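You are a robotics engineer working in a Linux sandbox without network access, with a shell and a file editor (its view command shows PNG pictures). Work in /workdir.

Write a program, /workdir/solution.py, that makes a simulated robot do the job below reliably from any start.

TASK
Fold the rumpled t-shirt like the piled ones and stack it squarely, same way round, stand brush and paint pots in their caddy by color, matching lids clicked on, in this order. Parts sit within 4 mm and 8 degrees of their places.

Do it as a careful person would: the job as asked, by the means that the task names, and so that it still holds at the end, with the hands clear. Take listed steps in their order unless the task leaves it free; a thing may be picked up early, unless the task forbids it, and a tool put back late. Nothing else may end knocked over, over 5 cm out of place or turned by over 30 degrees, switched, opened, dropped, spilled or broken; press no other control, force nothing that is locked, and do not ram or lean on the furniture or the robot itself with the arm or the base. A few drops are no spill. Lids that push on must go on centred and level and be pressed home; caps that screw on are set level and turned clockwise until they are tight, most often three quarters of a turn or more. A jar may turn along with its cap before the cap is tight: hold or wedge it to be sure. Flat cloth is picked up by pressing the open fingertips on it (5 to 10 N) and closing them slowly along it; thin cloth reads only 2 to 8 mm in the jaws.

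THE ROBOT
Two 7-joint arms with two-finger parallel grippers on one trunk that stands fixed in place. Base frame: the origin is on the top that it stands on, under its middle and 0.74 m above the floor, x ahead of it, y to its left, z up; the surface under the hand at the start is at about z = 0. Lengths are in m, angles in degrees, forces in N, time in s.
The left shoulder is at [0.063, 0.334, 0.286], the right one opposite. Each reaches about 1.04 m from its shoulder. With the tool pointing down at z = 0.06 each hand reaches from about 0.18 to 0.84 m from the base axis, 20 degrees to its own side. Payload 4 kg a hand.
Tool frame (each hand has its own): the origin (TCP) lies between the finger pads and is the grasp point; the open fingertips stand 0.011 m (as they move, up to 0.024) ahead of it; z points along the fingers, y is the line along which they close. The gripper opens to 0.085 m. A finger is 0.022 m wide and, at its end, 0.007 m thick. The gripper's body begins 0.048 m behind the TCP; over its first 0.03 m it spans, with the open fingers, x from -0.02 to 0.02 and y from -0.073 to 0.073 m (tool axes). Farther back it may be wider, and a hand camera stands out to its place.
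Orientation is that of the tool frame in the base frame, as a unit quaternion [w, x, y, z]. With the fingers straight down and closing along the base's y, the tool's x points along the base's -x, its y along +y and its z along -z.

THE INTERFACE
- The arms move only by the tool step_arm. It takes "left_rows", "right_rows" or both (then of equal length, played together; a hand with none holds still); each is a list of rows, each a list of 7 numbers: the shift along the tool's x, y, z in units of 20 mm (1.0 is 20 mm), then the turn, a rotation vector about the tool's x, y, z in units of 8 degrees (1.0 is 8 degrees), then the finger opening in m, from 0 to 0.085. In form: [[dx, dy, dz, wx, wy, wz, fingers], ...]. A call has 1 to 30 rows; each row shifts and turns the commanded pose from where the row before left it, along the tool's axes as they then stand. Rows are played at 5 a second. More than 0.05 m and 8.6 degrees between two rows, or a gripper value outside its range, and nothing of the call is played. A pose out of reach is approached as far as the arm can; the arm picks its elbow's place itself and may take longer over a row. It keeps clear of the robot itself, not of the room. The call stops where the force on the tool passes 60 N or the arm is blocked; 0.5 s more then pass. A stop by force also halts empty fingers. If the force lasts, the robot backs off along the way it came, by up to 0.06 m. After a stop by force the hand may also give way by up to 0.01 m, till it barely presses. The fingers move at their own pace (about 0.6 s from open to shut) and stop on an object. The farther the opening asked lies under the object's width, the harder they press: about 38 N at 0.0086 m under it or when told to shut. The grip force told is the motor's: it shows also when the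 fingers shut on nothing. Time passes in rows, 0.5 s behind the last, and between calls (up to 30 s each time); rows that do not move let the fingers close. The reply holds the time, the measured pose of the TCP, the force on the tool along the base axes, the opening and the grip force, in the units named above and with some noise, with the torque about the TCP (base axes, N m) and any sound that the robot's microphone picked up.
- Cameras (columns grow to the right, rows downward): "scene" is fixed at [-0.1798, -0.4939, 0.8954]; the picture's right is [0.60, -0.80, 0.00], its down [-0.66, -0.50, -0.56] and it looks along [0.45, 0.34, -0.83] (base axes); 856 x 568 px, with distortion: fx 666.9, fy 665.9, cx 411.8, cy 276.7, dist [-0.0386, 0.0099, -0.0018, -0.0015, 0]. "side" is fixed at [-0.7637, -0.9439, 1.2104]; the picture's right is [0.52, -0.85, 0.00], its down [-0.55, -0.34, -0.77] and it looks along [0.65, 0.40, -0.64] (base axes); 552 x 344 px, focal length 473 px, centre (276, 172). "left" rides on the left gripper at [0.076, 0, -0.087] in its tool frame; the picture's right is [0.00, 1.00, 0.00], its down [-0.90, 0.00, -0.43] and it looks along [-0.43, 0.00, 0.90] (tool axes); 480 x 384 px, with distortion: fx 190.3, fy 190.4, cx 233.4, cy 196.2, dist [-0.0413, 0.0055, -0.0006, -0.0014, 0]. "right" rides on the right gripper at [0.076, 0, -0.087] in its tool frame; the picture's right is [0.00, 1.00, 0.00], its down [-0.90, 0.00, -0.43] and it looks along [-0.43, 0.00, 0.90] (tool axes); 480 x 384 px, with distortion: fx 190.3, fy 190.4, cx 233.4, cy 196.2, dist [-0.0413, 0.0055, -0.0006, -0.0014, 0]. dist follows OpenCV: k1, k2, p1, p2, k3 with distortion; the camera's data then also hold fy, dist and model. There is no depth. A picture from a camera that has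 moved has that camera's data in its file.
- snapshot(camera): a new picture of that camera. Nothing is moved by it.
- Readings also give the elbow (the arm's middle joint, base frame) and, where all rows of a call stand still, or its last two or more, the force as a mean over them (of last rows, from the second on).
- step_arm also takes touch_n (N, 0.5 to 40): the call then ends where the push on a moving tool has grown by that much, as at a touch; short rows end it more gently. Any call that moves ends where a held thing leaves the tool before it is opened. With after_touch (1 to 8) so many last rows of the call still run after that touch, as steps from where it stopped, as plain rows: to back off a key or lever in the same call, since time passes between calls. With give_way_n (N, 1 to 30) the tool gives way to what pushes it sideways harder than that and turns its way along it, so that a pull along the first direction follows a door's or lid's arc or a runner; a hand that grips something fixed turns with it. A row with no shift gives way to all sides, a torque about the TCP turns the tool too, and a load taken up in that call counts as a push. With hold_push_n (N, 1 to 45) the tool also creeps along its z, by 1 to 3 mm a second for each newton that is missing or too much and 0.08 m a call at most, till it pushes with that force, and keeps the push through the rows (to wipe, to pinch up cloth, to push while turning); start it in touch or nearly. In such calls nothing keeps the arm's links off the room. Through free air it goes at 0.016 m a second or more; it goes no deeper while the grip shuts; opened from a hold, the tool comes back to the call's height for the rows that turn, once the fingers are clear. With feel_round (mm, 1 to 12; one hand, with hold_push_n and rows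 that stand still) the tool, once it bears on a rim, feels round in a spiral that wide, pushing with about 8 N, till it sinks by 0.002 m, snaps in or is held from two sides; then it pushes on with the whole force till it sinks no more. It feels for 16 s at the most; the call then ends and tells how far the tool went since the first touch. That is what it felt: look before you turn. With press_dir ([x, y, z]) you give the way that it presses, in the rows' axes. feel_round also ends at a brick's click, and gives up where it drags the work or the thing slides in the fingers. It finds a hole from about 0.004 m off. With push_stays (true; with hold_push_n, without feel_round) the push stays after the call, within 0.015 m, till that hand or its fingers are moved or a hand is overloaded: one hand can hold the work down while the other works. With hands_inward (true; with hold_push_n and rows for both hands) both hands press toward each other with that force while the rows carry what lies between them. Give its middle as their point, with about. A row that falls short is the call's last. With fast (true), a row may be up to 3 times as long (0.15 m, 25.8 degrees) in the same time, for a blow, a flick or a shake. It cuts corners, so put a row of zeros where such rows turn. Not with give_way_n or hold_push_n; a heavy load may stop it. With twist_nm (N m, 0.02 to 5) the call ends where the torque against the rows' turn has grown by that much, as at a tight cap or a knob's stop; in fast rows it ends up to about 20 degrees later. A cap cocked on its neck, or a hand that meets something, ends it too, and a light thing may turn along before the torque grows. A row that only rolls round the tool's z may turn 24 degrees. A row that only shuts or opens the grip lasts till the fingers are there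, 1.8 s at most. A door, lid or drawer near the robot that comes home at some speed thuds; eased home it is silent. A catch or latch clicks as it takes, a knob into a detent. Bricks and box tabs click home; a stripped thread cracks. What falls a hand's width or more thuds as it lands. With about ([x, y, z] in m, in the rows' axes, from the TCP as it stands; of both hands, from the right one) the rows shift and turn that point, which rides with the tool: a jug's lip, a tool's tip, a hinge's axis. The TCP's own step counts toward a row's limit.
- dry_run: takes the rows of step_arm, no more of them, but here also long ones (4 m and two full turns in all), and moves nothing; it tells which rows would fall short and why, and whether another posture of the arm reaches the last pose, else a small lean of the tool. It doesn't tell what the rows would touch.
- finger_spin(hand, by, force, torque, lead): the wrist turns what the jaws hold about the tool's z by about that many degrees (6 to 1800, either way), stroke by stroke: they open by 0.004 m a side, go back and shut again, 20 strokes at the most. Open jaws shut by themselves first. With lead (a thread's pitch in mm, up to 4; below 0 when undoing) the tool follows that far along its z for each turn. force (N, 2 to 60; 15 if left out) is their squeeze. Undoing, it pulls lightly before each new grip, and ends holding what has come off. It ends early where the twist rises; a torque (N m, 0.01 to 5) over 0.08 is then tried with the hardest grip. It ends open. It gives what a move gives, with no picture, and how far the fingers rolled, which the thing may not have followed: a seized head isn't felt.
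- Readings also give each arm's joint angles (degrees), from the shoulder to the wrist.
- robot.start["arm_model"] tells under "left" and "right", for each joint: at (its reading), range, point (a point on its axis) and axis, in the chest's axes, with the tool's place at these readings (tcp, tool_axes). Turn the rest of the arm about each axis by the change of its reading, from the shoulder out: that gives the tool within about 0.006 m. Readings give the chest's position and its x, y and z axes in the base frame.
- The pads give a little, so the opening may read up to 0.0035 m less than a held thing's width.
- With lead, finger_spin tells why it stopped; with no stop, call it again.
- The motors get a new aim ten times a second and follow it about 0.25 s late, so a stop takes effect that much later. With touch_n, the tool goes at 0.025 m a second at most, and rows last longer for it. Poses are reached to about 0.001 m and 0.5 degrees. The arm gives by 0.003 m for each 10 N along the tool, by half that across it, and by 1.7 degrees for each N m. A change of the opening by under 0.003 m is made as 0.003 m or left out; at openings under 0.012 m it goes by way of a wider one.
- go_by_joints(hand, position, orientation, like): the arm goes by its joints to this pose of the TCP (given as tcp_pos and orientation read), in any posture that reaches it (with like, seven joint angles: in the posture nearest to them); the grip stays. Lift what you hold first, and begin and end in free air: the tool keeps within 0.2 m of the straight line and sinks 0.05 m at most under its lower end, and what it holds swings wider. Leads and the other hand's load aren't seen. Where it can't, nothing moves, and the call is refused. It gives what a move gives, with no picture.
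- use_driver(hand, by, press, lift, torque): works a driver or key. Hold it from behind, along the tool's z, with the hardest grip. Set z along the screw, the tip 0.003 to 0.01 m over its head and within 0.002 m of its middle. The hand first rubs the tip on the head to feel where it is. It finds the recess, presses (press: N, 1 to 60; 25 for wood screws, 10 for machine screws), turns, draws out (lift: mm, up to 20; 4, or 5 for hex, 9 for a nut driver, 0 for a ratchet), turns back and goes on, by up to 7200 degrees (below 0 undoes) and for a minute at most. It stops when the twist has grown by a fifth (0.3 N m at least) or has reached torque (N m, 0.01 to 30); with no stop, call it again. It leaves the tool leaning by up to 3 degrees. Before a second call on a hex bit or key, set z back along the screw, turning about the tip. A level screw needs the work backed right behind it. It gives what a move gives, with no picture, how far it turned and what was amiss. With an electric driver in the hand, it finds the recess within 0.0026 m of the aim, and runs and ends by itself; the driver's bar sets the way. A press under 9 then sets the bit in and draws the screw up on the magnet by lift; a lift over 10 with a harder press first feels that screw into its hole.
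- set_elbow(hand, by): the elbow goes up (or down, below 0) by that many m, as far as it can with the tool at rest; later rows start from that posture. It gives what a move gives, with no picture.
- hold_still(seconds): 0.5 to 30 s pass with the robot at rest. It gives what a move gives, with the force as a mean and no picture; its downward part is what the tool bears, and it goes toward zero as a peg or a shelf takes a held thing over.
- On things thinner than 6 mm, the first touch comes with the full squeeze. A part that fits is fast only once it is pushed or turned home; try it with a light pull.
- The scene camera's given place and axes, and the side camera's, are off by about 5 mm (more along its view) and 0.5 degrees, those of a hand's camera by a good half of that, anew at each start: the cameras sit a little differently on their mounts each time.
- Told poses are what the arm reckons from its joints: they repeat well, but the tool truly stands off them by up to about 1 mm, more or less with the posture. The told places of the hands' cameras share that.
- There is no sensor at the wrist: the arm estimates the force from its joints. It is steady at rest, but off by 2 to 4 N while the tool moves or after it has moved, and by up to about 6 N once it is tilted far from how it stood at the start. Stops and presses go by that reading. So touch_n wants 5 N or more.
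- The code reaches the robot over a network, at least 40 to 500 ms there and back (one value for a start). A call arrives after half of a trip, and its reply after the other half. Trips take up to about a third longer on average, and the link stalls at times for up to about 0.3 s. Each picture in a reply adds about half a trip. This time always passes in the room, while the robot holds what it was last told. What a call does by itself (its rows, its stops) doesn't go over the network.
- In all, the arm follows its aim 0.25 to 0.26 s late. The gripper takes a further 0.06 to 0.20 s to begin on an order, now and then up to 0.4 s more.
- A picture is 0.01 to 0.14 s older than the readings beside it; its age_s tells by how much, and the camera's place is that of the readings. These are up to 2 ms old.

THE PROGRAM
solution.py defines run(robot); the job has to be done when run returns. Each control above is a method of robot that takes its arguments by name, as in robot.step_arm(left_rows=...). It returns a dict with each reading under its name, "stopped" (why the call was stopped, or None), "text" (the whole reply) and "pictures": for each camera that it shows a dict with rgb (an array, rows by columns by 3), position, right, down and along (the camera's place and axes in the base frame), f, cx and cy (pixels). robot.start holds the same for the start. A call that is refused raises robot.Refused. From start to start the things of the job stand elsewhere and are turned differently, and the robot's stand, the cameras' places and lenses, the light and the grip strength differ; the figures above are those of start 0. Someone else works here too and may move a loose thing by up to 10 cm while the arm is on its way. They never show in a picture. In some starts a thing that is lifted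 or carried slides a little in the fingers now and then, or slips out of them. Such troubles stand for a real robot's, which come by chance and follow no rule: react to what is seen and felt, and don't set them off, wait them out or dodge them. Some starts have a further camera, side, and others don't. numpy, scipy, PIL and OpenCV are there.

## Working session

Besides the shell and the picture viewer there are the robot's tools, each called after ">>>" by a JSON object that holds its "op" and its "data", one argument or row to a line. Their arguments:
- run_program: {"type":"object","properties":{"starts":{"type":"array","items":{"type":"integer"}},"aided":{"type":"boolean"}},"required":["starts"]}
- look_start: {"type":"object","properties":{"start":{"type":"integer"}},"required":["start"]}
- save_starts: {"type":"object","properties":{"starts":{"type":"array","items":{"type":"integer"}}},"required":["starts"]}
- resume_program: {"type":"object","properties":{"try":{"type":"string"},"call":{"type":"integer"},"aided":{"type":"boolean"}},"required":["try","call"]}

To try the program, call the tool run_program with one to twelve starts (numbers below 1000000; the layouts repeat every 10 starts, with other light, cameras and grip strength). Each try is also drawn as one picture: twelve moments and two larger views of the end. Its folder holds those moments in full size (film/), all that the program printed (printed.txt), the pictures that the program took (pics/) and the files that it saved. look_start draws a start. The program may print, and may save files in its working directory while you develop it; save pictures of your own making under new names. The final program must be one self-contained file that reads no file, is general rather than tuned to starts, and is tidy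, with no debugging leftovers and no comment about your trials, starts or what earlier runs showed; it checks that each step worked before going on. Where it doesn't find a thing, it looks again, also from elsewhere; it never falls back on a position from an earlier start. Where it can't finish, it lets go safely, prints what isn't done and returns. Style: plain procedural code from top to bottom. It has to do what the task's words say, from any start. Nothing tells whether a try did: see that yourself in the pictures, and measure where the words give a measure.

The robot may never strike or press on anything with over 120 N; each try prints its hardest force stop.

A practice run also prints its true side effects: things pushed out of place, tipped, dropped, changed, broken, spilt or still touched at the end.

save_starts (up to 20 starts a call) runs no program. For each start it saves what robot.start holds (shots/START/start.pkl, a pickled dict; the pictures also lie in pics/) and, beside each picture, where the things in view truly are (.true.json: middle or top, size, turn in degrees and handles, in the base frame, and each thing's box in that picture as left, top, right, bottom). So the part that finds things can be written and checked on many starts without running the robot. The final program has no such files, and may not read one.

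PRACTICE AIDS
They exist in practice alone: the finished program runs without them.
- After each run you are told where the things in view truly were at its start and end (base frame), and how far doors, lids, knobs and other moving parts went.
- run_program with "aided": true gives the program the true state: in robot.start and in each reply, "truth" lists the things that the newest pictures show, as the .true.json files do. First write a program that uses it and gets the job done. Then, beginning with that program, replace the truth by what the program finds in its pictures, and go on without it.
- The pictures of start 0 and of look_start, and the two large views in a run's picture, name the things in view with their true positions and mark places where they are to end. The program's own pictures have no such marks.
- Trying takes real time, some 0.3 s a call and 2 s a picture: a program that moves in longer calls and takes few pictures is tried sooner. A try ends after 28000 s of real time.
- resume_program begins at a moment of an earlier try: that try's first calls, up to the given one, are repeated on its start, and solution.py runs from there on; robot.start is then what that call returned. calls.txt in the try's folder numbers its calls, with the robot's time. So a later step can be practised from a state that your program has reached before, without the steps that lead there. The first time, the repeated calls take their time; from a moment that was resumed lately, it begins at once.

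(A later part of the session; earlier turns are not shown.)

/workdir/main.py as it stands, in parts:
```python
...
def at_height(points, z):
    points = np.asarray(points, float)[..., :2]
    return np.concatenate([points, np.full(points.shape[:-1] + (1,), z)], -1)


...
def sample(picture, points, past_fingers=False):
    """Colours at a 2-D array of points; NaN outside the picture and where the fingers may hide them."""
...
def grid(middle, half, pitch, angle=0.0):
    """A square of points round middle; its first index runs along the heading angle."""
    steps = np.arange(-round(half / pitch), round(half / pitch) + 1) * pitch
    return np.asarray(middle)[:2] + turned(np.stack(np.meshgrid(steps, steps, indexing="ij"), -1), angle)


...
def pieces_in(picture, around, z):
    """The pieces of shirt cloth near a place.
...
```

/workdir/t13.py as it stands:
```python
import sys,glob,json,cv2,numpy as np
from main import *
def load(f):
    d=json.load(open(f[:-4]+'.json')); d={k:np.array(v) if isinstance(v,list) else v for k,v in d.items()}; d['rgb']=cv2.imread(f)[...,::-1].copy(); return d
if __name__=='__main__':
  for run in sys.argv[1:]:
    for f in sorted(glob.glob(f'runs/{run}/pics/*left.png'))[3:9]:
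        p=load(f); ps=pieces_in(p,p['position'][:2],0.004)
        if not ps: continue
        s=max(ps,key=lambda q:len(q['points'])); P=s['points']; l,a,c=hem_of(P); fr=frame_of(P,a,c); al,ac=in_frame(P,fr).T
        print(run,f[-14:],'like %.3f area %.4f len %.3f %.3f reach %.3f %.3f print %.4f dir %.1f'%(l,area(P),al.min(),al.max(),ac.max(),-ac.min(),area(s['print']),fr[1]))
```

View /workdir/v/r.png

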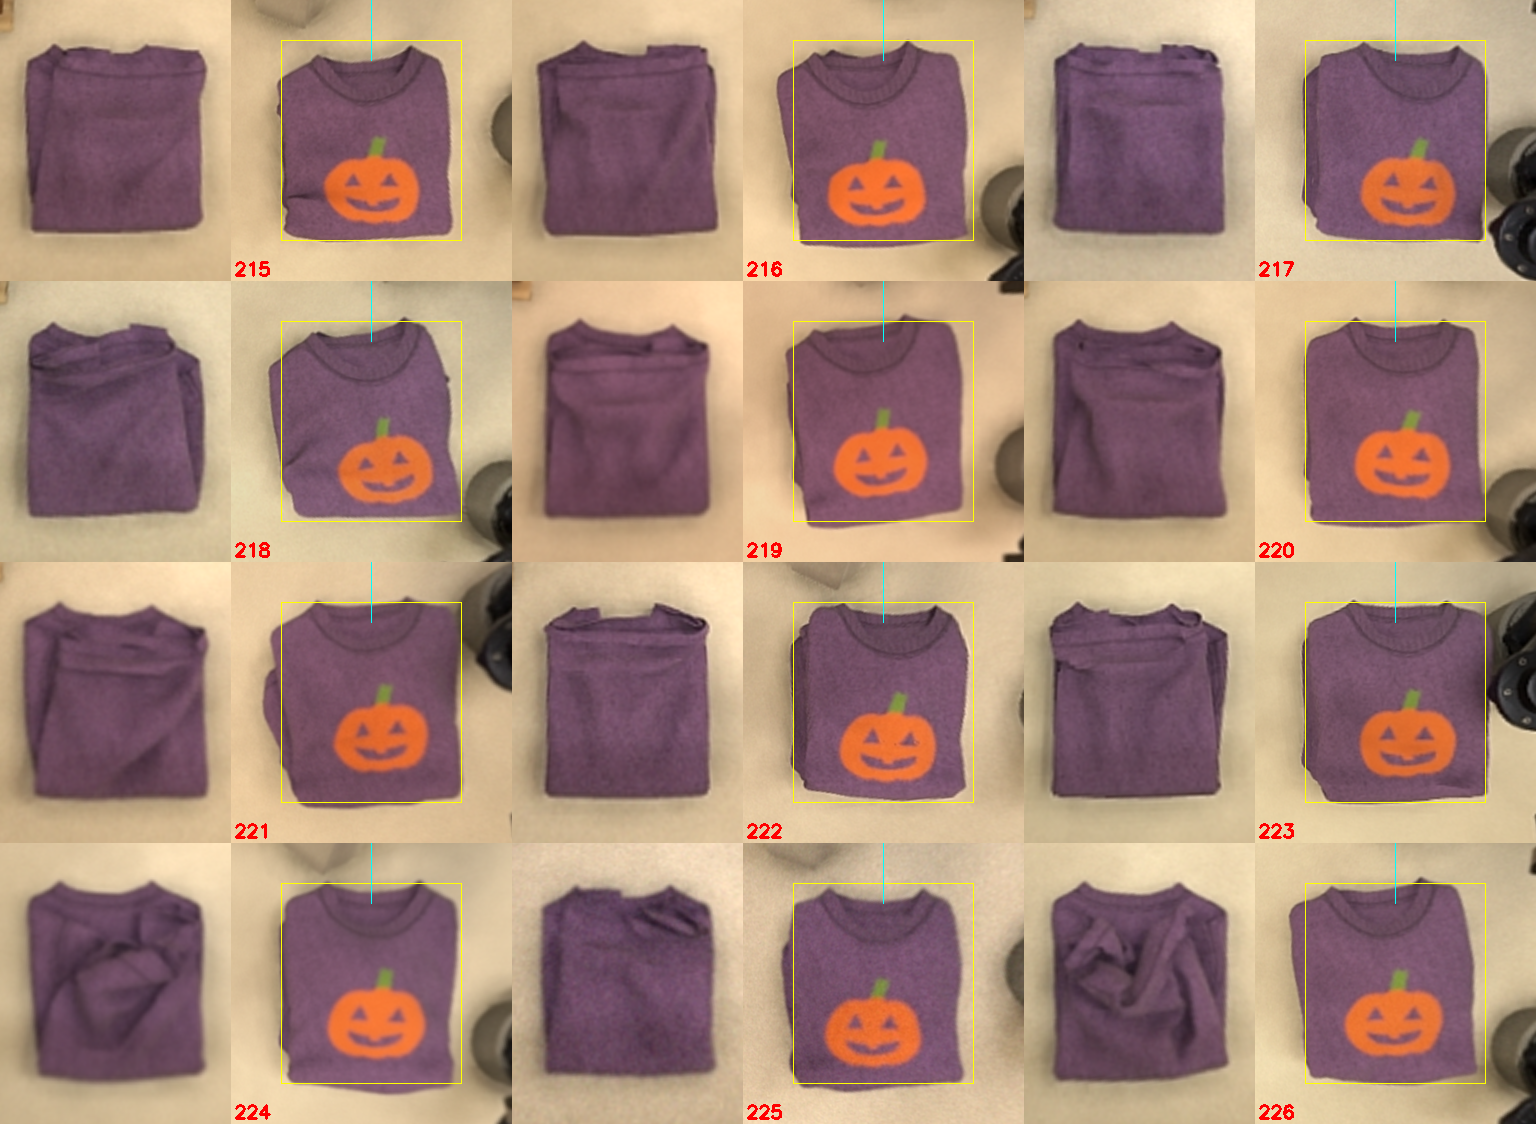

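```bash
cd /workdir; cat src/b1_shirt_see.py src/b2_shirt_do.py
```

```text
# ---------------------------------------------------------------- seeing the shirt

CLOTH_PITCH = 0.0025
HEM_WIDTH, SHIRT_LENGTH = 0.29, 0.395
NEAREST_HANDS = 0.16


def wall_in(picture):
    """The table's edge at the wall ahead, as (distance, heading), or None."""
    places = np.stack(np.meshgrid(np.arange(0.34, 0.8, 0.002), np.arange(-0.5, 0.1, 0.01), indexing="ij"), -1)
    edges = []
    for angle in range(15, 76):
        light = np.log(sample(picture, at_height(turned(places, angle), 0)).mean(2) + 12)
        drop = np.nan_to_num(np.minimum(light[:-6] - light[6:], 0.4)).mean(1)
        edges.append((drop.max(), places[drop.argmax() + 3, 0, 0], angle))
    return max(edges)[1:] if max(edges)[0] > 0.09 else None


def pieces_in(picture, around, z):
    """The pieces of shirt cloth near a place.

    Each has the points that it covers at height z, those of its print, those that lie in the
    shade of a crease, and whether all of it is in view.
    """
    points = grid(around, 0.4, CLOTH_PITCH)
    tints = tint(sample(picture, at_height(points, z)))
    unseen = ndimage.binary_dilation(np.isnan(tints[..., 0]), iterations=3, border_value=1)
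    tints = np.nan_to_num(tints - np.nanmedian(tints, (0, 1)))
    purple = (tints[..., 1] > 0.25) & (tints[..., 0] > 0.08)
    orange = (tints[..., 0] > 0.4) & (tints[..., 1] < -0.25)
    creased = ndimage.median_filter(tints[..., 2], 11) - ndimage.uniform_filter(tints[..., 2], 2) > 0.05
    labels, count = ndimage.label(ndimage.binary_closing(ndimage.binary_opening(purple)))
    pieces = []
    for blob in (labels == k + 1 for k in range(count)):
        if blob.sum() * CLOTH_PITCH ** 2 > 0.002:
            hull = cv2.convexHull(cv2.findNonZero(blob.astype(np.uint8)))
            printed = ndimage.binary_dilation(cv2.fillConvexPoly(np.zeros(blob.shape), hull, 1), iterations=2) & orange
            whole = ndimage.binary_fill_holes(blob | ndimage.binary_closing(blob | printed, iterations=2))
            pieces.append({"points": points[whole], "print": points[printed & whole], "whole": not unseen[whole].any(),
                           "creases": points[creased & ndimage.binary_erosion(blob, iterations=3)]})
    return pieces


def area(points):
    return len(points) * CLOTH_PITCH ** 2


def farthest(points, angle):
    """The point that lies farthest toward a heading."""
    along = points @ toward(angle)
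    return points[along > along.max() - CLOTH_PITCH].mean(0)


def inside(points, tip, by):
    """The place that lies a little way into the cloth from a tip of it."""
    inward = points[length(points - tip) < 0.04].mean(0) - tip
    return tip + by * inward / length(inward)


def corners_of(points):
    """The outline's corners, sharpest first, each with its angle."""
    hull = cv2.convexHull(points.astype(np.float32))[:, 0].astype(float)
    angles = [360 * area(points[length(points - tip) < 0.035]) / (np.pi * 0.035 ** 2) for tip in hull]
    corners = []
    for angle, tip in sorted(zip(angles, hull), key=lambda corner: corner[0]):
        if all(length(tip - other) > 0.05 for other, _ in corners):
            corners.append((tip, angle))
    return corners


def farthest_tips(points):
    """The two corners that lie farthest apart."""
    tips = [tip for tip, _ in corners_of(points)]
    return max(itertools.combinations(tips, 2), key=lambda pair: length(pair[0] - pair[1]))


def end_tips(points, angle):
    """The two outer corners of the end that lies toward a heading; sharp ones are preferred.

    If that end is pointed, they are its point and the corner farthest from it.
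    """
    corners = corners_of(points)
    third = (farthest(points, angle) + 2 * farthest(points, angle + 180)) / 3
    at_end = [corner for corner in corners if (corner[0] - third) @ toward(angle) > 0] or corners
    left, point, right = (max(at_end, key=lambda corner: corner[0] @ toward(angle + side) - 0.0012 * max(corner[1], 80))[0]
                          for side in (50, 0, -50))
    if length(left - right) > NEAREST_HANDS:
        return [left, right]
    return [point, max((tip for tip, _ in corners), key=lambda tip: length(tip - point))]


def hem_of(points):
    """The end of the outline that is most like a flat hem: (likeness, heading into the shirt, its two corners)."""
    depth, ends = 0.1, []
    for angle in np.arange(0, 360, 1.5):
        along, across = turned(points, -angle).T
        along = along - np.partition(along, 40)[40]
        strip = across[along < depth]
        middle = np.median(strip)
        shared = area(strip[abs(strip - middle) < HEM_WIDTH / 2])
        ends.append((shared / (area(strip) + HEM_WIDTH * depth - shared), angle))
    likeness, angle = max(ends)
    along = points @ toward(angle)
    strip = points[along < along.min() + depth]
    return likeness, angle, [farthest(strip, angle + 135), farthest(strip, angle - 135)]


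def frame_of(points, angle, corners):
    """The flat shirt's own axes: the middle of its hem, and the heading from there to between its collar's tips."""
    along = points @ toward(angle)
    hem, top = np.mean(corners, 0), points[along > along.max() - 0.025]
    return hem, heading((farthest(top, angle + 12) + farthest(top, angle - 12)) / 2 - hem)


def in_frame(points, frame):
    return turned(points - frame[0], -frame[1])


def from_frame(points, frame):
    return frame[0] + turned(points, frame[1])


def tucked_under(points, frame):
    """How far the flat shirt's hem, a sleeve or its collar is turned under, beyond what does no harm."""
    along, across = in_frame(points, frame).T
    top_width = np.ptp(across[along > along.max() - 0.02])
    return max(0.345 - np.ptp(along), 0.165 - across.max(), 0.165 + across.min(), (top_width - 0.19) / 5)


def squared(points, near):
    """The middle of an oblong of cloth, and the heading of its sides that lies nearest to a given one."""
    middle, _, angle = cv2.minAreaRect(points.astype(np.float32))
    return np.array(middle), wrap(angle, near, 90)


def size_of(piece, frame):
    return np.ptp(in_frame(piece["points"], frame), axis=0)


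def frame_of_pile(pile):
    """The pile's middle and the heading toward its collar. The print is at the other end, on the top shirt's middle line."""
    frame = squared(pile["points"], heading(pile["points"].mean(0) - pile["print"].mean(0)))
    return from_frame([0, in_frame(pile["print"], frame)[:, 1].mean() / 2], frame), frame[1]


# ---------------------------------------------------------------- spreading the shirt

WORK_MIDDLE = 0.33
SLACK_SPAN = 0.41
SIDE = {"left": -1, "right": 1}
HANG_HEIGHT, CLEAR_HEIGHT, LAID_HEIGHT = 0.42, 0.12, 0.032


def spot(aside, back):
    """A place on the table, so far to the right of the free part's middle and back from the wall."""
    distance, ahead = job["wall"]
    return turned((distance - back, -WORK_MIDDLE - aside), ahead)


def aside_of(place):
    return (place - spot(0, 0)) @ toward(job["wall"][1] - 90)


def yaw_near(hand, point, wanted):
    """The yaw nearest to the wanted one that the wrist can take at a point."""
    out = bearing(hand, point)
    return np.clip(wanted, out + 18, out + 342)


def find_wall():
    for place, yaw in (((0.38, 0.0), 135), ((0.36, 0.08), 90), ((0.42, 0.04), 45)):
        move("left", way(place, z=0.33, yaw=yaw))
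        job["wall"] = wall_in(look("left"))
        if job["wall"] is not None:
            return
    raise RuntimeError("the table's far edge is not to be seen")


def park(hand):
    """A pose beside the free part of the table, out of the other arm's way."""
    place = spot(0.25, 0.4) if hand == "right" else spot(-0.35, 0.18)
    return way(place, z=0.3, yaw=bearing(hand, place) + 180, lean=(0, 0))


def cloth_view(around):
    low = {hand: way(z=CLEAR_HEIGHT) for hand in HANDS if pose_of(hand)[2] < CLEAR_HEIGHT - 0.01}
    view = view_pose("left", around, 0.4, job["wall"][1], 0.17)
    gap = view[:2] - SHOULDER["right"][:2]
    view[:2] += toward(heading(gap)) * max(0.21 - length(gap), 0)
    view[6] = OPEN
    if not play(*[low] * bool(low), {"left": view, "right": park("right")}):
        move("right", park("right"))
        move("left", view)
    picture = look("left")
    for hand in HANDS:
        raise_elbow(hand)
    return picture


def see_shirt(first=None):
    """Look for the shirt from above till all of it shows."""
    ahead = job["wall"][1]
    for around in (spot(-0.02, 0.29) if first is None else first, spot(-0.1, 0.45), spot(0.05, 0.4), spot(-0.2, 0.25)):
        for _ in range(3):
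            pieces = [piece for piece in pieces_in(cloth_view(around), around, 0.004)
                      if aside_of(piece["points"].mean(0)) > -0.41]
            if not pieces:
                break
            shirt = max(pieces, key=lambda piece: len(piece["points"]))
            if shirt["whole"]:
                return shirt
            around = (farthest(shirt["points"], ahead) + farthest(shirt["points"], ahead + 180)) / 2
            around -= toward(ahead - 90) * (aside_of(around) + 0.05)
    raise RuntimeError("the shirt is not to be seen")


def holds_cloth(hand):
    return job["opening"][hand] == 0 and opening_of(hand) > 0.001


def at_fingertips(point, yaw, lean, opening):
    """The pose that has the fingertips' lowest edge at a point."""
    axes = tool_axes(way(yaw=yaw, lean=lean))
    place = point + [0, 0, 0.011 * abs(axes[2, 0]) + opening / 2 * abs(axes[2, 1])] - axes[:, 2] * tip_ahead(opening)
    return way(place, yaw=yaw, lean=lean, opening=opening)


def pinch(places, yaws, opening=0.03, leans=None, ground=0.0):
    """Press the open fingertips on the cloth and close them along it. Tells whether all hands hold it."""
    leans = {hand: reach_lean(hand, at_height(places[hand], ground + 0.025)) + (leans[hand] if leans else 0)
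             for hand in places}

    def stage(hands, opening, z, **more):
        return dict({hand: at_fingertips(at_height(places[hand], ground + z), yaws[hand], leans[hand], opening)
                     for hand in hands}, **more)

    empty, approach = list(places), [0.09, 0.015]
    for depth in (0.001, 0.0025):
        if not empty or not play(*[stage(empty, opening, z) for z in approach]):
            break
        play(stage(empty, opening, -depth, stride=0.007), stage(empty, 0, -depth))
        empty, approach = [hand for hand in places if not holds_cloth(hand)], [0.02] * 3
    return not empty


def release(hands, brushing=(), onward=(0, 0)):
    """Open the fingers and lift the hands. An edge that was turned over curls back unless it is brushed onward."""
    now = {hand: pose_of(hand) for hand in hands}
    play(*[{hand: way(opening=0.03) for hand in hands}] * 2, {hand: way(z=now[hand][2] + 0.004) for hand in hands},
         dict({hand: way(now[hand][:2] + onward) for hand in brushing}, stride=0.012),
         {hand: way(z=max(now[hand][2] + 0.06, CLEAR_HEIGHT)) for hand in hands})


def hang_and_lay(places, outward, stretch=False, brushing=()):
    """Lift the shirt by two places, let it hang free and draw it out over the table.

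    Outward is toward the wall, else it goes toward the robot. Tells whether that worked.
    """
    ahead = job["wall"][1]
    places = dict(zip(HANDS, sorted(places, key=lambda place: -place @ toward(ahead + 70))))
    line = places["right"] - places["left"]
    yaws = {hand: yaw_near(hand, places[hand], wrap(heading(line) + 180, ahead + 90)) for hand in HANDS}

    def stage(span, back, z, **more):
        spots = {hand: at_height(spot(SIDE[hand] * span / 2, back), z) for hand in HANDS}
        return dict({hand: way(spots[hand], yaw=ahead + 90, lean=reach_lean(hand, spots[hand])) for hand in HANDS}, **more)

    span = min(length(line) - 0.002, SLACK_SPAN)
    if pinch(places, yaws) and play(stage(span, 0.29, HANG_HEIGHT)):
        for _ in range(2 * stretch):
            if span < SLACK_SPAN:
                taut = not play(stage(SLACK_SPAN, 0.29, HANG_HEIGHT, stride=0.005), touch_n=5.5)
                span = length((pose_of("left") - pose_of("right"))[:2]) - 0.02 if taut else SLACK_SPAN
        drop = 0.3 if span > 0.36 else 0.375
        first, last = (0.115 + drop, 0.115) if outward else (0.08, 0.08 + drop)
        path = [(first, HANG_HEIGHT), (first, drop + 0.01), (last, LAID_HEIGHT)]
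        if all(map(holds_cloth, HANDS)) and play(*[stage(span, back, z) for back, z in path]):
            release(HANDS, brushing, 0.035 * toward(ahead))
            return True
    lay_down()
    return False


def lay_down():
    """Let go of the cloth, but not from a height: what hangs is trailed across the table by one hand."""
    full = [hand for hand in HANDS if holds_cloth(hand) and pose_of(hand)[2] > CLEAR_HEIGHT][:1]
    others = [hand for hand in HANDS if hand not in full and job["opening"][hand] < OPEN]
    if others:
        release(others)
    for hand in full:
        other = HANDS[hand == "left"]
        go_to(other, park(other))
        place = at_height(spot(-0.03 - 0.1 * SIDE[hand], 0.28), HANG_HEIGHT)
        go_to(hand, way(place, yaw=yaw_near(hand, place, pose_of(hand)[3]), lean=reach_lean(hand, place)))
        move(hand, way(spot(0.2 * SIDE[hand] - 0.03, 0.28), z=LAID_HEIGHT, lean=(0, 0)))
        release([hand])


def go_to(hand, goal):
    """Go to a pose at height. To or from the pile the left arm goes by its joints, which keeps its elbow off the wall."""
    now = pose_of(hand)
    if hand == "left" and min(now[0], goal[0]) < 0.02:
        angles = [bearing(hand, now), bearing(hand, goal)]
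        for angle in angles if abs(angles[1] - angles[0]) > 30 else angles[1:]:
            pose = way(SHOULDER[hand][:2] + 0.22 * toward(angle), z=max(now[2], 0.28), yaw=angle + 90, lean=(0, 0))
            go_by_joints(hand, pose, [-angle, -10, 0, 122, 0, 68, 90])
    return move(hand, goal)


def hang_by_one(place, ground=0.0):
    """Lift the shirt by one place and trail it across the free part of the table."""
    yaw = bearing("left", place) + 90
    go_to("left", way(place, z=0.25, yaw=yaw, lean=reach_lean("left", at_height(place, 0.25))))
    hung = pinch({"left": place}, {"left": yaw}, ground=ground) and move("left", way(z=0.35))
    lay_down()
    return hung


def hang_by_tips(points, tips, outward):
    """Hang the shirt up by two tips, or by one where both hands have no room. Tells whether that worked."""
    places = [inside(points, tip, 0.012) for tip in tips]
    rightmost = max(places, key=aside_of)
    if length(places[0] - places[1]) < NEAREST_HANDS or aside_of(rightmost) < -0.23:
        return hang_by_one(rightmost)
    return hang_and_lay(places, outward, stretch=True)


def spread_shirt():
    """Hang the shirt up and lay it down till it lies flat on its face, its hem toward the wall.

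    The end that hangs free falls open, so it is the next to be held. Returns the shirt's own axes, and the shirt.
    """
    ahead = job["wall"][1]
    held, outward, misses, leeway = None, False, 0, 0.0
    for attempt in range(36):
        shirt = see_shirt()
        points = shirt["points"]
        likeness, angle, corners = hem_of(points)
        frame = frame_of(points, angle, corners)
        askew = abs(wrap(frame[1] - ahead - 180))
        has_hem = likeness > 0.9 and area(points) > 0.06
        is_open = held == "hem" and has_hem and askew < 12 and size_of(shirt, frame)[0] > 0.33
        if is_open and area(shirt["print"]) > 0.001:
            held, hung = "side", hang_and_lay(from_frame([[0.015, 0.13], [0.31, 0.13]], frame), True)
        elif is_open and tucked_under(points, frame) < leeway:
            return frame, shirt
        elif misses > 1:
            held, hung = None, hang_by_one(inside(points, farthest(points, ahead + 130 * misses), 0.015))
        elif has_hem and held != "hem":
            places = [inside(points, corner, 0.017) for corner in corners]
            held, outward, hung = "hem", True, hang_and_lay(places, True, brushing=HANDS if askew > 45 else ())
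        elif held and attempt % 9:
            tips = end_tips(points, ahead + 180 * outward)
            held, outward, hung = "end", not outward, hang_by_tips(points, tips, not outward)
        else:
            held, outward, hung = "tips", False, hang_by_tips(points, farthest_tips(points), False)
        held, misses, leeway = held if hung else None, 0 if hung else misses + 1, leeway + 0.004 * is_open
    raise RuntimeError("the shirt does not come to lie flat")


# ---------------------------------------------------------------- folding and stacking the shirt

FOLDED = np.array([0.197, 0.176])
PILE_TOP = 0.04
CREASE_SPAN, CARRY_HEIGHT = 0.12, 0.25
PAST_MAST = (-0.13, 0.105)


def fold_over(starts, ends, yaws, thickness, brushing, leans=None):
    """Pinch the cloth, carry it over in an arc and let go."""
    arc = []
    for angle in np.linspace(0, 180, 13)[1:]:
        arc.append({})
        for hand, start in starts.items():
            level, rise = toward(angle) * [-0.5, 0.36] + [0.5, 0]
            place = at_height(start + (ends[hand] - start) * level,
                              length(ends[hand] - start) * rise + thickness * angle / 180)
            lean = reach_lean(hand, place + [0, 0, 0.025]) + (leans[hand] if leans else 0)
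            arc[-1][hand] = at_fingertips(place, yaws[hand], lean, 0)
    folded = pinch(starts, yaws, leans=leans) and play(*arc)
    release(starts, brushing if folded else (), 0.032 * toward(heading(ends["left"] - starts["left"])))


def fold_side(frame, shirt, side):
    """Fold in all that lies beyond the folded width on one side. Returns the shirt as it then lies."""
    edge = FOLDED[1] / 2
    for _ in range(4):
        points = in_frame(shirt["points"], frame) * [1, side]
        body = points[(abs(points[:, 0] - 0.18) < 0.05) & (points[:, 1] > 0)]
        beyond = points[points[:, 1] > np.clip(area(body) / 0.1, edge, edge + 0.018) + 0.012]
        if area(beyond) < 0.0003:
            break
        tips = [farthest(beyond, 135), farthest(beyond[beyond[:, 0] > beyond[:, 0].mean()], 80)]
        if length(tips[0] - tips[1]) < 0.18:
            tips = [farthest(beyond, 90)]
        tips = [inside(points, tip, 0.014) for tip in tips]
        starts, ends = {}, {}
        for hand, (along, across) in zip(HANDS, tips):
            # The hem is folded a little narrower than the shoulders, so that it hides under them in the end.
            inward = min(2 * edge + (0.008 if along < 0.15 else 0.016) - across, max(across - 0.074, 0.04))
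            starts[hand], ends[hand] = from_frame([[along, across * side], [along, inward * side]], frame)
        yaw = wrap(frame[1], job["wall"][1], 180)
        fold_over(starts, ends, {"left": yaw, "right": yaw + 180}, 0.012, ["left"] if tips[0][0] < 0.15 else [])
        shirt = see_shirt(from_frame([SHIRT_LENGTH / 2, 0], frame))
    return shirt


def is_oblong(shirt, frame, size, tolerance):
    """Whether the shirt fills an oblong of about that length and width in its own axes."""
    extent = size_of(shirt, frame)
    return (abs(extent - size) < tolerance).all() and area(shirt["points"]) > 0.83 * extent.prod()


def fold_half(frame, shirt):
    """Fold the strip's hem up to just short of its collar. Returns the shirt as it then lies."""
    points = in_frame(shirt["points"], frame)
    crease = points[:, 0].max() - FOLDED[0]
    hem = points[points[:, 0] < points[:, 0].min() + 0.06, 1]
    rightward = wrap(frame[1], job["wall"][1], 180) - 90
    starts, ends = {}, {}
    for hand in HANDS:
        across = (hem.min() + hem.max()) / 2 + 0.06 * SIDE[hand] * toward(rightward) @ toward(frame[1] + 90)
        along = points[np.argsort(abs(points[:, 1] - across))[:800], 0].min() + 0.013
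        starts[hand] = from_frame([along, across], frame)
        ends[hand] = from_frame([2 * crease - along - 0.03, across], frame)
    fold_over(starts, ends, dict.fromkeys(HANDS, rightward + 180), 0.026, HANDS,
              {hand: -14 * SIDE[hand] * toward(rightward) for hand in HANDS})
    return see_shirt(from_frame([crease + FOLDED[0] / 2, 0], frame))


def pile_view(around, z):
    view = view_pose("left", around, 0.28, bearing("left", around) + 90, 0.26)
    view[6] = OPEN
    go_to("left", view)
    return pieces_in(look("left"), around, z)


def see_pile():
    """Look for the pile beside the left arm till all of it shows."""
    for around in np.array([[-0.13, 0.15], [-0.2, 0.1], [-0.16, 0.25]]):
        for _ in range(3):
            pieces = [piece for piece in pile_view(around, PILE_TOP - 0.008)
                      if area(piece["points"]) > 0.01 and len(piece["print"])]
            if not pieces:
                break
            pile = min(pieces, key=lambda piece: length(piece["points"].mean(0) - around))
            if pile["whole"] and length(pile["points"].mean(0) - around) < 0.04:
                return pile
            around = pile["points"].mean(0)
    raise RuntimeError("the pile is not to be seen")


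def on_crease(middle, angle, z, left_room=0.21):
    """Both hands' poses with the fingertips on the folded shirt's crease, its face toward a heading.

    The wrists lean apart, away from the left shoulder, and the right one stays in front of the mast.
    """
    shoulder, stage, apart = SHOULDER["left"][:2], {}, 0.08
    for hand in HANDS[::-1]:
        outward = toward(angle - 90) * SIDE[hand]
        tip = middle + outward * CREASE_SPAN / 2
        wrist = tip + outward * apart
        room = np.interp(length(tip - shoulder), [0.075, 0.11], [0.29, left_room if hand == "left" else 0.21])
        while length(wrist - shoulder) < room:
            wrist = wrist - toward(angle) * 0.005
        if hand == "right" and wrist[0] < 0.08:
            wrist = np.maximum(wrist, PAST_MAST)
        apart = max(apart, 0.14 - (wrist - tip) @ outward)
        lean = toward(heading(tip - wrist)) * np.degrees(np.arcsin(length(tip - wrist) / (WRIST_TO_TCP + tip_ahead(0))))
        stage[hand] = way(at_fingertips(at_height(tip, z), angle + (270 if hand == "right" else -84), lean, 0)[:6])
    return stage


def pinch_crease(frame, shirt):
    """Take the folded shirt's crease in both hands and raise it about its collar end, till it hangs free."""
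    points = in_frame(shirt["points"], frame)
    edge = points[points[:, 0] < points[:, 0].min() + 0.04, 1]
    across = (edge.min() + edge.max()) / 2
    ends = [points[abs(points[:, 1] - across - side * CREASE_SPAN / 2) < 0.015, 0].min() + 0.014 for side in (-1, 1)]
    middle = from_frame([np.mean(ends), across], frame)
    angle = wrap(frame[1] + 180 - np.degrees((ends[1] - ends[0]) / CREASE_SPAN))
    right = toward(angle - 90)
    arc = [on_crease(middle - toward(angle) * 0.14 * (1 - level), angle, 0.005 + 0.18 * rise)
           for level, rise in toward(np.arange(15, 91, 15))]
    return (pinch({hand: middle + right * SIDE[hand] * CREASE_SPAN / 2 for hand in HANDS},
                  {"left": angle - 84, "right": angle + 270}, 0.04, {hand: -14 * SIDE[hand] * right for hand in HANDS})
            and play(*arc, on_crease(middle - toward(angle) * 0.14, angle, CARRY_HEIGHT), stride=0.025))


def draw_onto_pile(pile_frame, folded_length):
    """Let the hanging shirt down beyond the pile's collar edge and draw it over that edge, face up.

    Whether that works or not, the hands come back round the mast the way they went.
    """
    def over_pile(path):
        return [on_crease(from_frame([along, aside * np.clip(along / 0.1 + 0.5, 0, 1)], pile_frame), pile_frame[1], z, 0.28)
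                for along, z in path]

    # Where the mast makes both hands lean to one side, they steer the shirt's lower end that way.
    leans = sum(pose[4:6] for pose in on_crease(from_frame([0.035, 0], pile_frame), pile_frame[1], 0.1).values())
    aside = 0.001 * max(leans @ toward(pile_frame[1] - 90) - 10, 0)
    base = in_frame(SHOULDER["left"][:2], pile_frame)
    first = np.clip(base[0] - np.sqrt(max(0.107 ** 2 - (abs(base[1]) - CREASE_SPAN / 2) ** 2, 0)), 0.114, 0.135)
    last, low = 0.032 - folded_length / 2, PILE_TOP + 0.012
    gap = [on_crease(np.array([0.13, 0.07]), 45, CARRY_HEIGHT),
           on_crease(np.array([0.02, 0.16]), (45 + pile_frame[1]) / 2, CARRY_HEIGHT)]
    draw = over_pile([(0.085, 0.19), (0.035, 0.165), (-0.005, 0.12)])
    laid = (play(*gap, *over_pile([(first, CARRY_HEIGHT)]), stride=0.025)
            and play(*over_pile([(first, 0.205)]), *draw, *over_pile([(-0.035, 0.075), (last, 0.065), (last, low)]),
                     stride=0.018))
    if laid:
        brush = over_pile([(last, low + 0.012), (last - 0.032, low + 0.012), (last - 0.025, 0.12)])
        play(*[dict.fromkeys(HANDS, way(opening=0.035))] * 2, *brush[:2], dict(brush[2], stride=0.03), stride=0.012)
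    reached = np.argmin([length((stage["right"] - pose_of("right"))[:3]) for stage in gap + draw])
    if not play(*(gap + draw)[reached::-1], stride=0.03) and pose_of("right")[0] < 0.05:
        raise RuntimeError("the right arm does not get back round the mast")
    return laid


def lies_well(pile):
    """Whether the shirt shows smooth on the pile, its print up and its edges near the pile's."""
    pile_frame = frame_of_pile(pile)
    move("right", park("right"))
    stack = max(pile_view(pile_frame[0], PILE_TOP + 0.018), key=lambda piece: len(piece["points"]))
    outline, creases = (in_frame(stack[part], pile_frame) for part in ("points", "creases"))
    return (0.7 < area(stack["print"]) / area(pile["print"]) < 1.6 and (abs(outline) < FOLDED / 2 + 0.021).all()
            and area(creases[creases[:, 0] < 0.03]) < 0.0004)


def fetch_back(pile):
    """Bring the shirt back to the free part of the table from the hand, from the pile or from beside it."""
    full = [hand for hand in HANDS if holds_cloth(hand)]
    if full:
        play({hand: way(z=CARRY_HEIGHT) for hand in full})
    lay_down()
    if full:
        return
    move("right", park("right"))
    pile_frame = frame_of_pile(pile)
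    for around in (pile_frame[0], SHOULDER["left"][:2] + 0.2 * toward(-80), spot(-0.13, 0.3)):
        points = np.concatenate([piece["points"] for piece in pile_view(around, 0.02)] + [np.zeros((0, 2))])
        loose = points[(abs(in_frame(points, pile_frame)) > FOLDED / 2 + 0.035).any(1)]
        if area(loose) > 0.003:
            return hang_by_one(loose[length(loose - loose.mean(0)).argmin()])
    hang_by_one(pile_frame[0], PILE_TOP)


def fold_shirt():
    find_wall()
    for attempt in range(5):
        frame, shirt = spread_shirt()
        for side in (1, -1):
            shirt = fold_side(frame, shirt, side)
        frame = squared(shirt["points"], frame[1])
        for _ in range(3):
            if is_oblong(shirt, frame, [SHIRT_LENGTH - 0.015, FOLDED[1]], [0.035, 0.022]):
                shirt = fold_half(frame, shirt)
        if not is_oblong(shirt, frame, FOLDED, 0.022):
            continue
        pile = see_pile()
        go_to("left", park("left"))
        shirt = see_shirt(shirt["points"].mean(0))
        if pinch_crease(frame, shirt) and draw_onto_pile(frame_of_pile(pile), size_of(shirt, frame)[0]) and lies_well(pile):
            return
        if attempt < 4:
            fetch_back(pile)
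    raise RuntimeError("the shirt does not come to lie neatly on the pile")
```

```bash
cd /workdir; cat > t51.py <<'E'
import sys,glob,cv2,numpy as np
from t13 import *
rows=[]
for run in sys.argv[1:]:
    ps=[load(f) for f in sorted(glob.glob(f'runs/{run}/pics/*left.png'))[1:]]
    ps=[p for p in ps if p['position'][0]>0.05][-6:]
    T=[]
    for p in ps[:5]:
        pk=max(pieces_in(p,p['position'][:2],0.004),key=lambda q:len(q['points']) if q['points'].mean(0)[0]>0.1 else 0)
        P=grid(pk['points'].mean(0),0.23,0.00125,-135)[::-1,::-1]
        im=np.nan_to_num(sample(p,at_height(P,0.004),True)); T.append((im*min(2.5,220/np.percentile(im,80))).clip(0,255).astype(np.uint8))
    rows.append(np.hstack(T))
cv2.imwrite('v/z.png',np.vstack(rows)[...,::-1])
E
python3 t51.py 066_start224 066_start226 066_start218 066_start221
```

```text
(no output)
```

View /workdir/v/z.png

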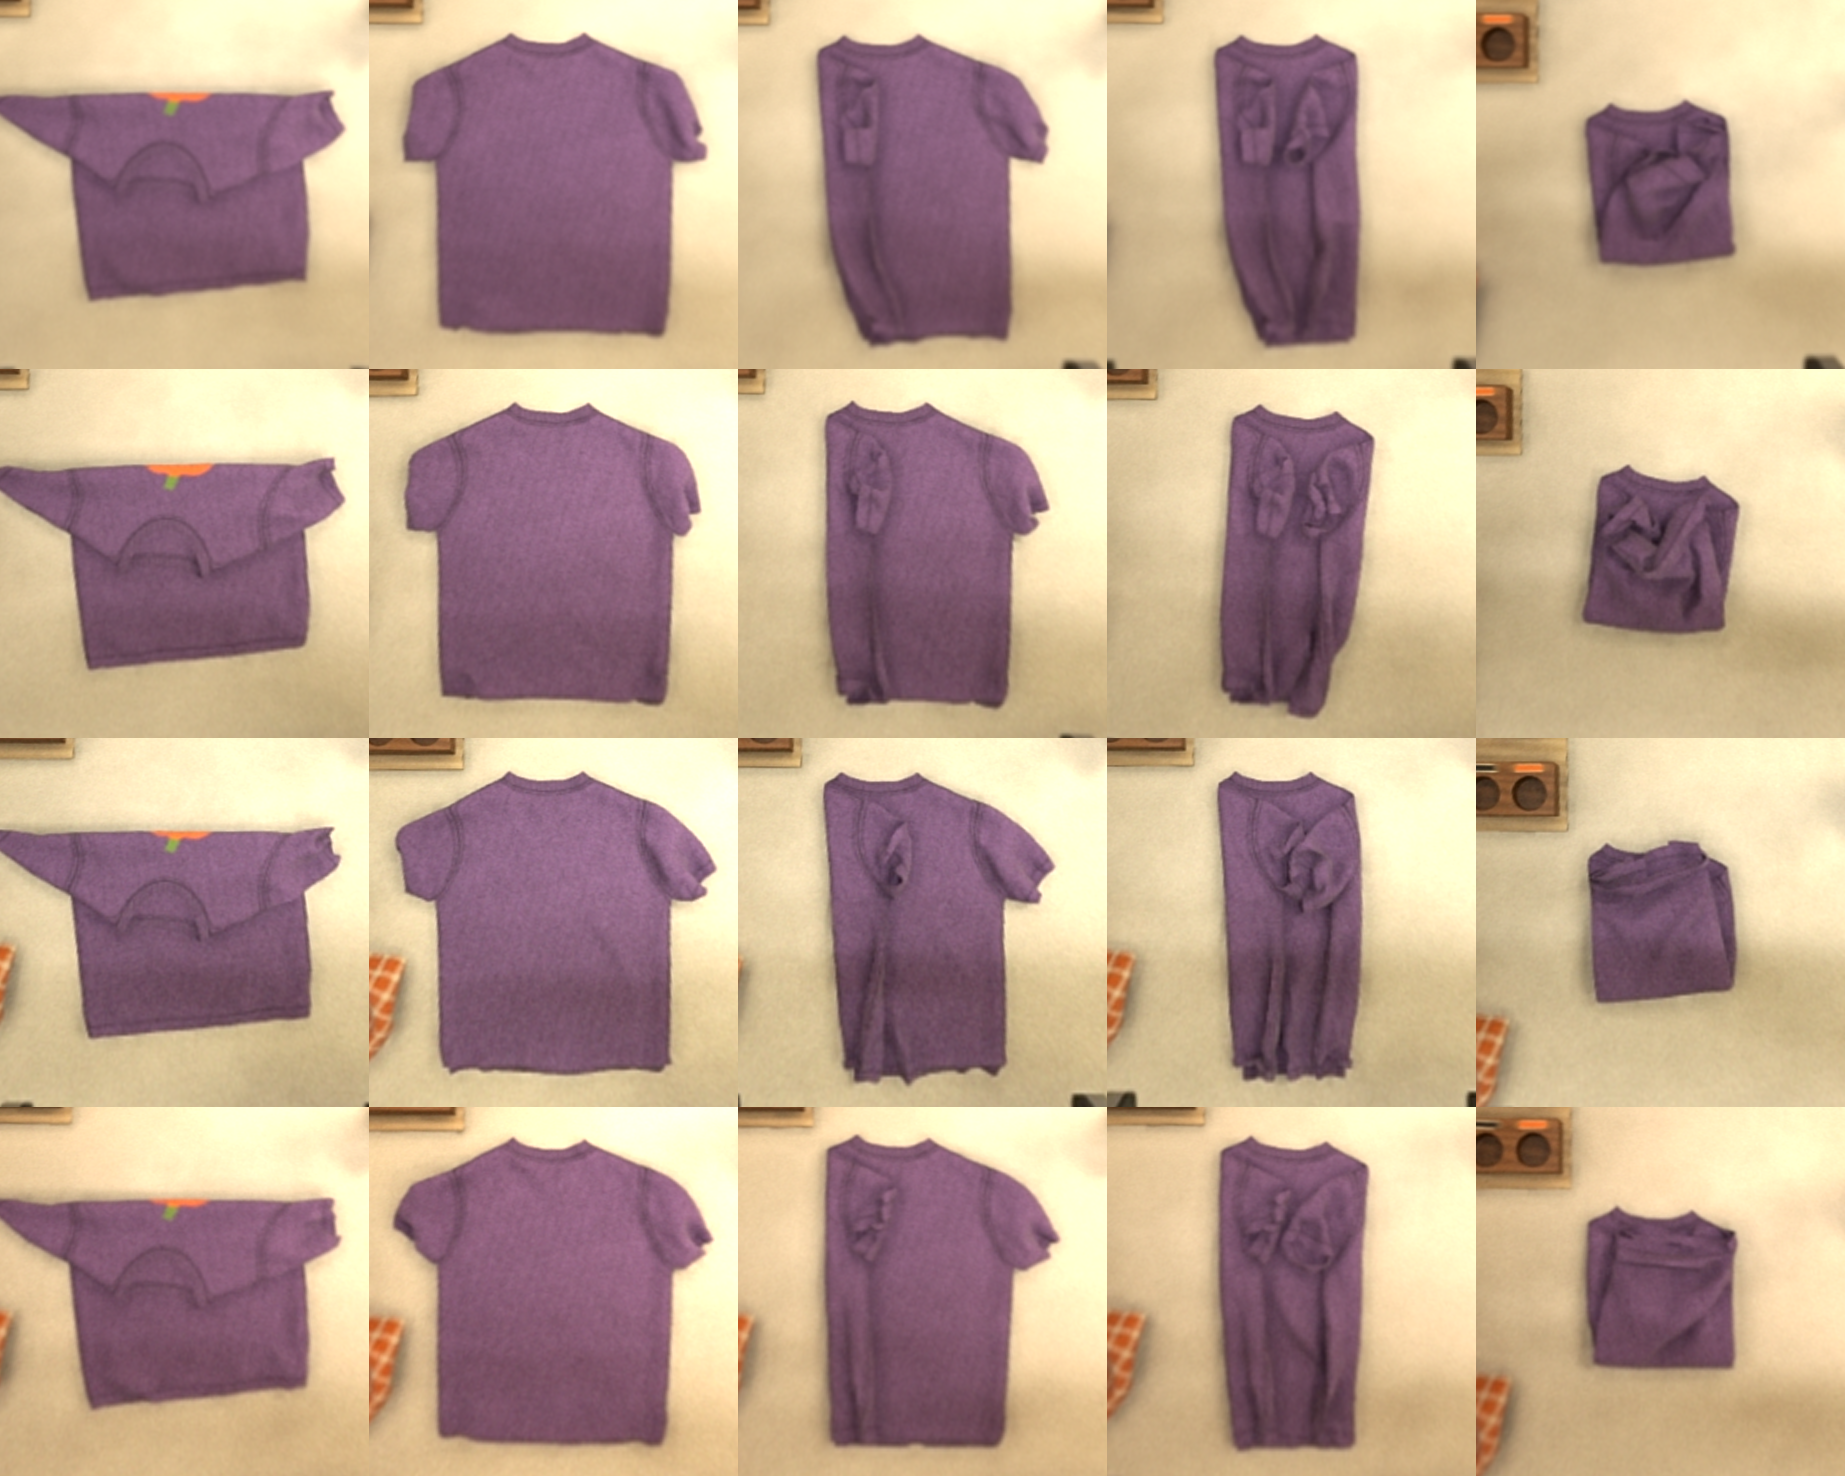

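```bash
cd /workdir; cmp solution.py main_066.py && echo same; wc -l solution.py; python3 -c "import ast;ast.parse(open('solution.py').read());print('parses')"; grep -nE "open\(|pickle|np\.load|imread|imwrite|truth|\.save" solution.py | head; grep -nE "#" solution.py | head -60; ls runs | tail -14
```

```text
same
1594 solution.py
parses
23:# The robot, its last readings, and what has been found out so far.
27:# ---------------------------------------------------------------- geometry
57:# ---------------------------------------------------------------- moving
184:# ---------------------------------------------------------------- pictures
252:# ---------------------------------------------------------------- seeing the shirt
397:# ---------------------------------------------------------------- spreading the shirt
612:# ---------------------------------------------------------------- folding and stacking the shirt
650:            # The hem is folded a little narrower than the shoulders, so that it hides under them in the end.
750:    # Where the mast makes both hands lean to one side, they steer the shirt's lower end that way.
821:# ---------------------------------------------------------------- seeing the paint things
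827:# Along a thing's axis, from its middle: where a section begins and ends, and how painted and how pale it looks.
832:# In the caddy's own axes: three holes for pots, each with a colour label beside it, then the brush's.
845:    # Where a lid's side faces the camera, its outline is its lower edge.
907:        # Glare pales the paint inside the rim, and the bare table outside it is as white as the rim.
922:        # A bright lid blurs outward over the dark caddy.
964:        # The ferrule is greyer than wood round it, and the bristles are yellower than the table; black paint is neither.
1104:# ---------------------------------------------------------------- brush, pots and lids
1415:        # A lid is so low that the fingertips first feel whether it lies on the board or beside it.
1554:    # What has fallen in among the others may get room for the fingers only once these are in their holes.
1568:# ---------------------------------------------------------------- the whole job
065_start3
065_start9
066_start215
066_start216
066_start217
066_start218
066_start219
066_start220
066_start221
066_start222
066_start223
066_start224
066_start225
066_start226
```

```bash
cd /workdir/runs; for d in 066_*; do echo "== $d"; tail -5 $d/printed.txt | cut -c1-300; grep -ciE "thud|left the tool|leaves|slip" $d/calls.txt; done; ls 066_start215; head -5 066_start215/calls.txt | cut -c1-300
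```

```text
== 066_start215
0
== 066_start216
0
== 066_start217
0
== 066_start218
0
== 066_start219
0
== 066_start220
0
== 066_start221
0
== 066_start222
0
== 066_start223
0
== 066_start224
0
== 066_start225
0
== 066_start226
0
calls.txt
film
film.png
pics
printed.txt
solution.py
1 4.1 s step_arm
2 4.4 s snapshot
3 10.2 s step_arm
4 10.6 s snapshot
5 13.0 s step_arm
```

```bash
cd /workdir; python3 review.py v/r.png $(cd runs; ls -d 066_*) >/dev/null 2>&1; sed -n 1540,1594p solution.py
```

```text
                if holding() and not snapped() and foot_height("lid", held) > SEAT["lid"] + 0.002:
                    push(PAINT_HAND, 30, 1, feel_round=3)
            if not snapped() and abs(foot_height("lid", held) - SEAT["lid"]) > 0.004:
                put_back("lid", number, held)
            else:
                let_go()
        if is_seated("lid", number) and (snapped() or press_lid(number)):
            return note_seated("lid", number)
    raise RuntimeError("a lid does not click on")


def fill_caddy():
    calibrate_camera()
    things = [("brush", BRUSH_HOLE), ("pot", 0), ("pot", 1), ("pot", 2)]
    # What has fallen in among the others may get room for the fingers only once these are in their holes.
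    for most_misses, thing in itertools.product((3, 8), things):
        if thing not in job["seated"]:
            stand_in_caddy(*thing, most_misses)
    for kind, number in things:
        if (kind, number) not in job["seated"]:
            raise RuntimeError(f"a {kind} does not go into its hole")


def close_pots():
    for number in range(3):
        click_lid_on(number)


# ---------------------------------------------------------------- the whole job

def clear_hands():
    """Set down what the hands still hold, let go of it and lift them clear."""
    full = [hand for hand in HANDS if opening_of(hand) > job["opening"][hand] + 0.001]
    if full:
        play({hand: way(z=LAID_HEIGHT) for hand in full}, stride=0.005, touch_n=6)
        play({hand: way(opening=min(opening_of(hand) + 0.02, OPEN)) for hand in full})
    play({hand: way(z=max(pose_of(hand)[2], 0.2)) for hand in HANDS})


def run(robot):
    job.update({"robot": robot, "readings": dict(robot.start), "sounds": [],
                "opening": dict.fromkeys(HANDS, OPEN), "mount": dict.fromkeys(HANDS, np.zeros(6)),
                "wall": None, "caddy": None, "labels": None, "farthest aside": np.inf,
                "seated": [], "last seen": {}, "taken": set(), "misses": 0})
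    steps = [("fold the shirt and stack it", fold_shirt),
             ("stand the brush and the pots in the caddy", fill_caddy),
             ("click the lids on", close_pots)]
    while steps:
        try:
            steps[0][1]()
        except (RuntimeError, robot.Refused) as trouble:
            print(f"Stopped: {trouble}. Not done: {'; '.join(name for name, _ in steps)}.")
            break
        steps.pop(0)
    clear_hands()
```

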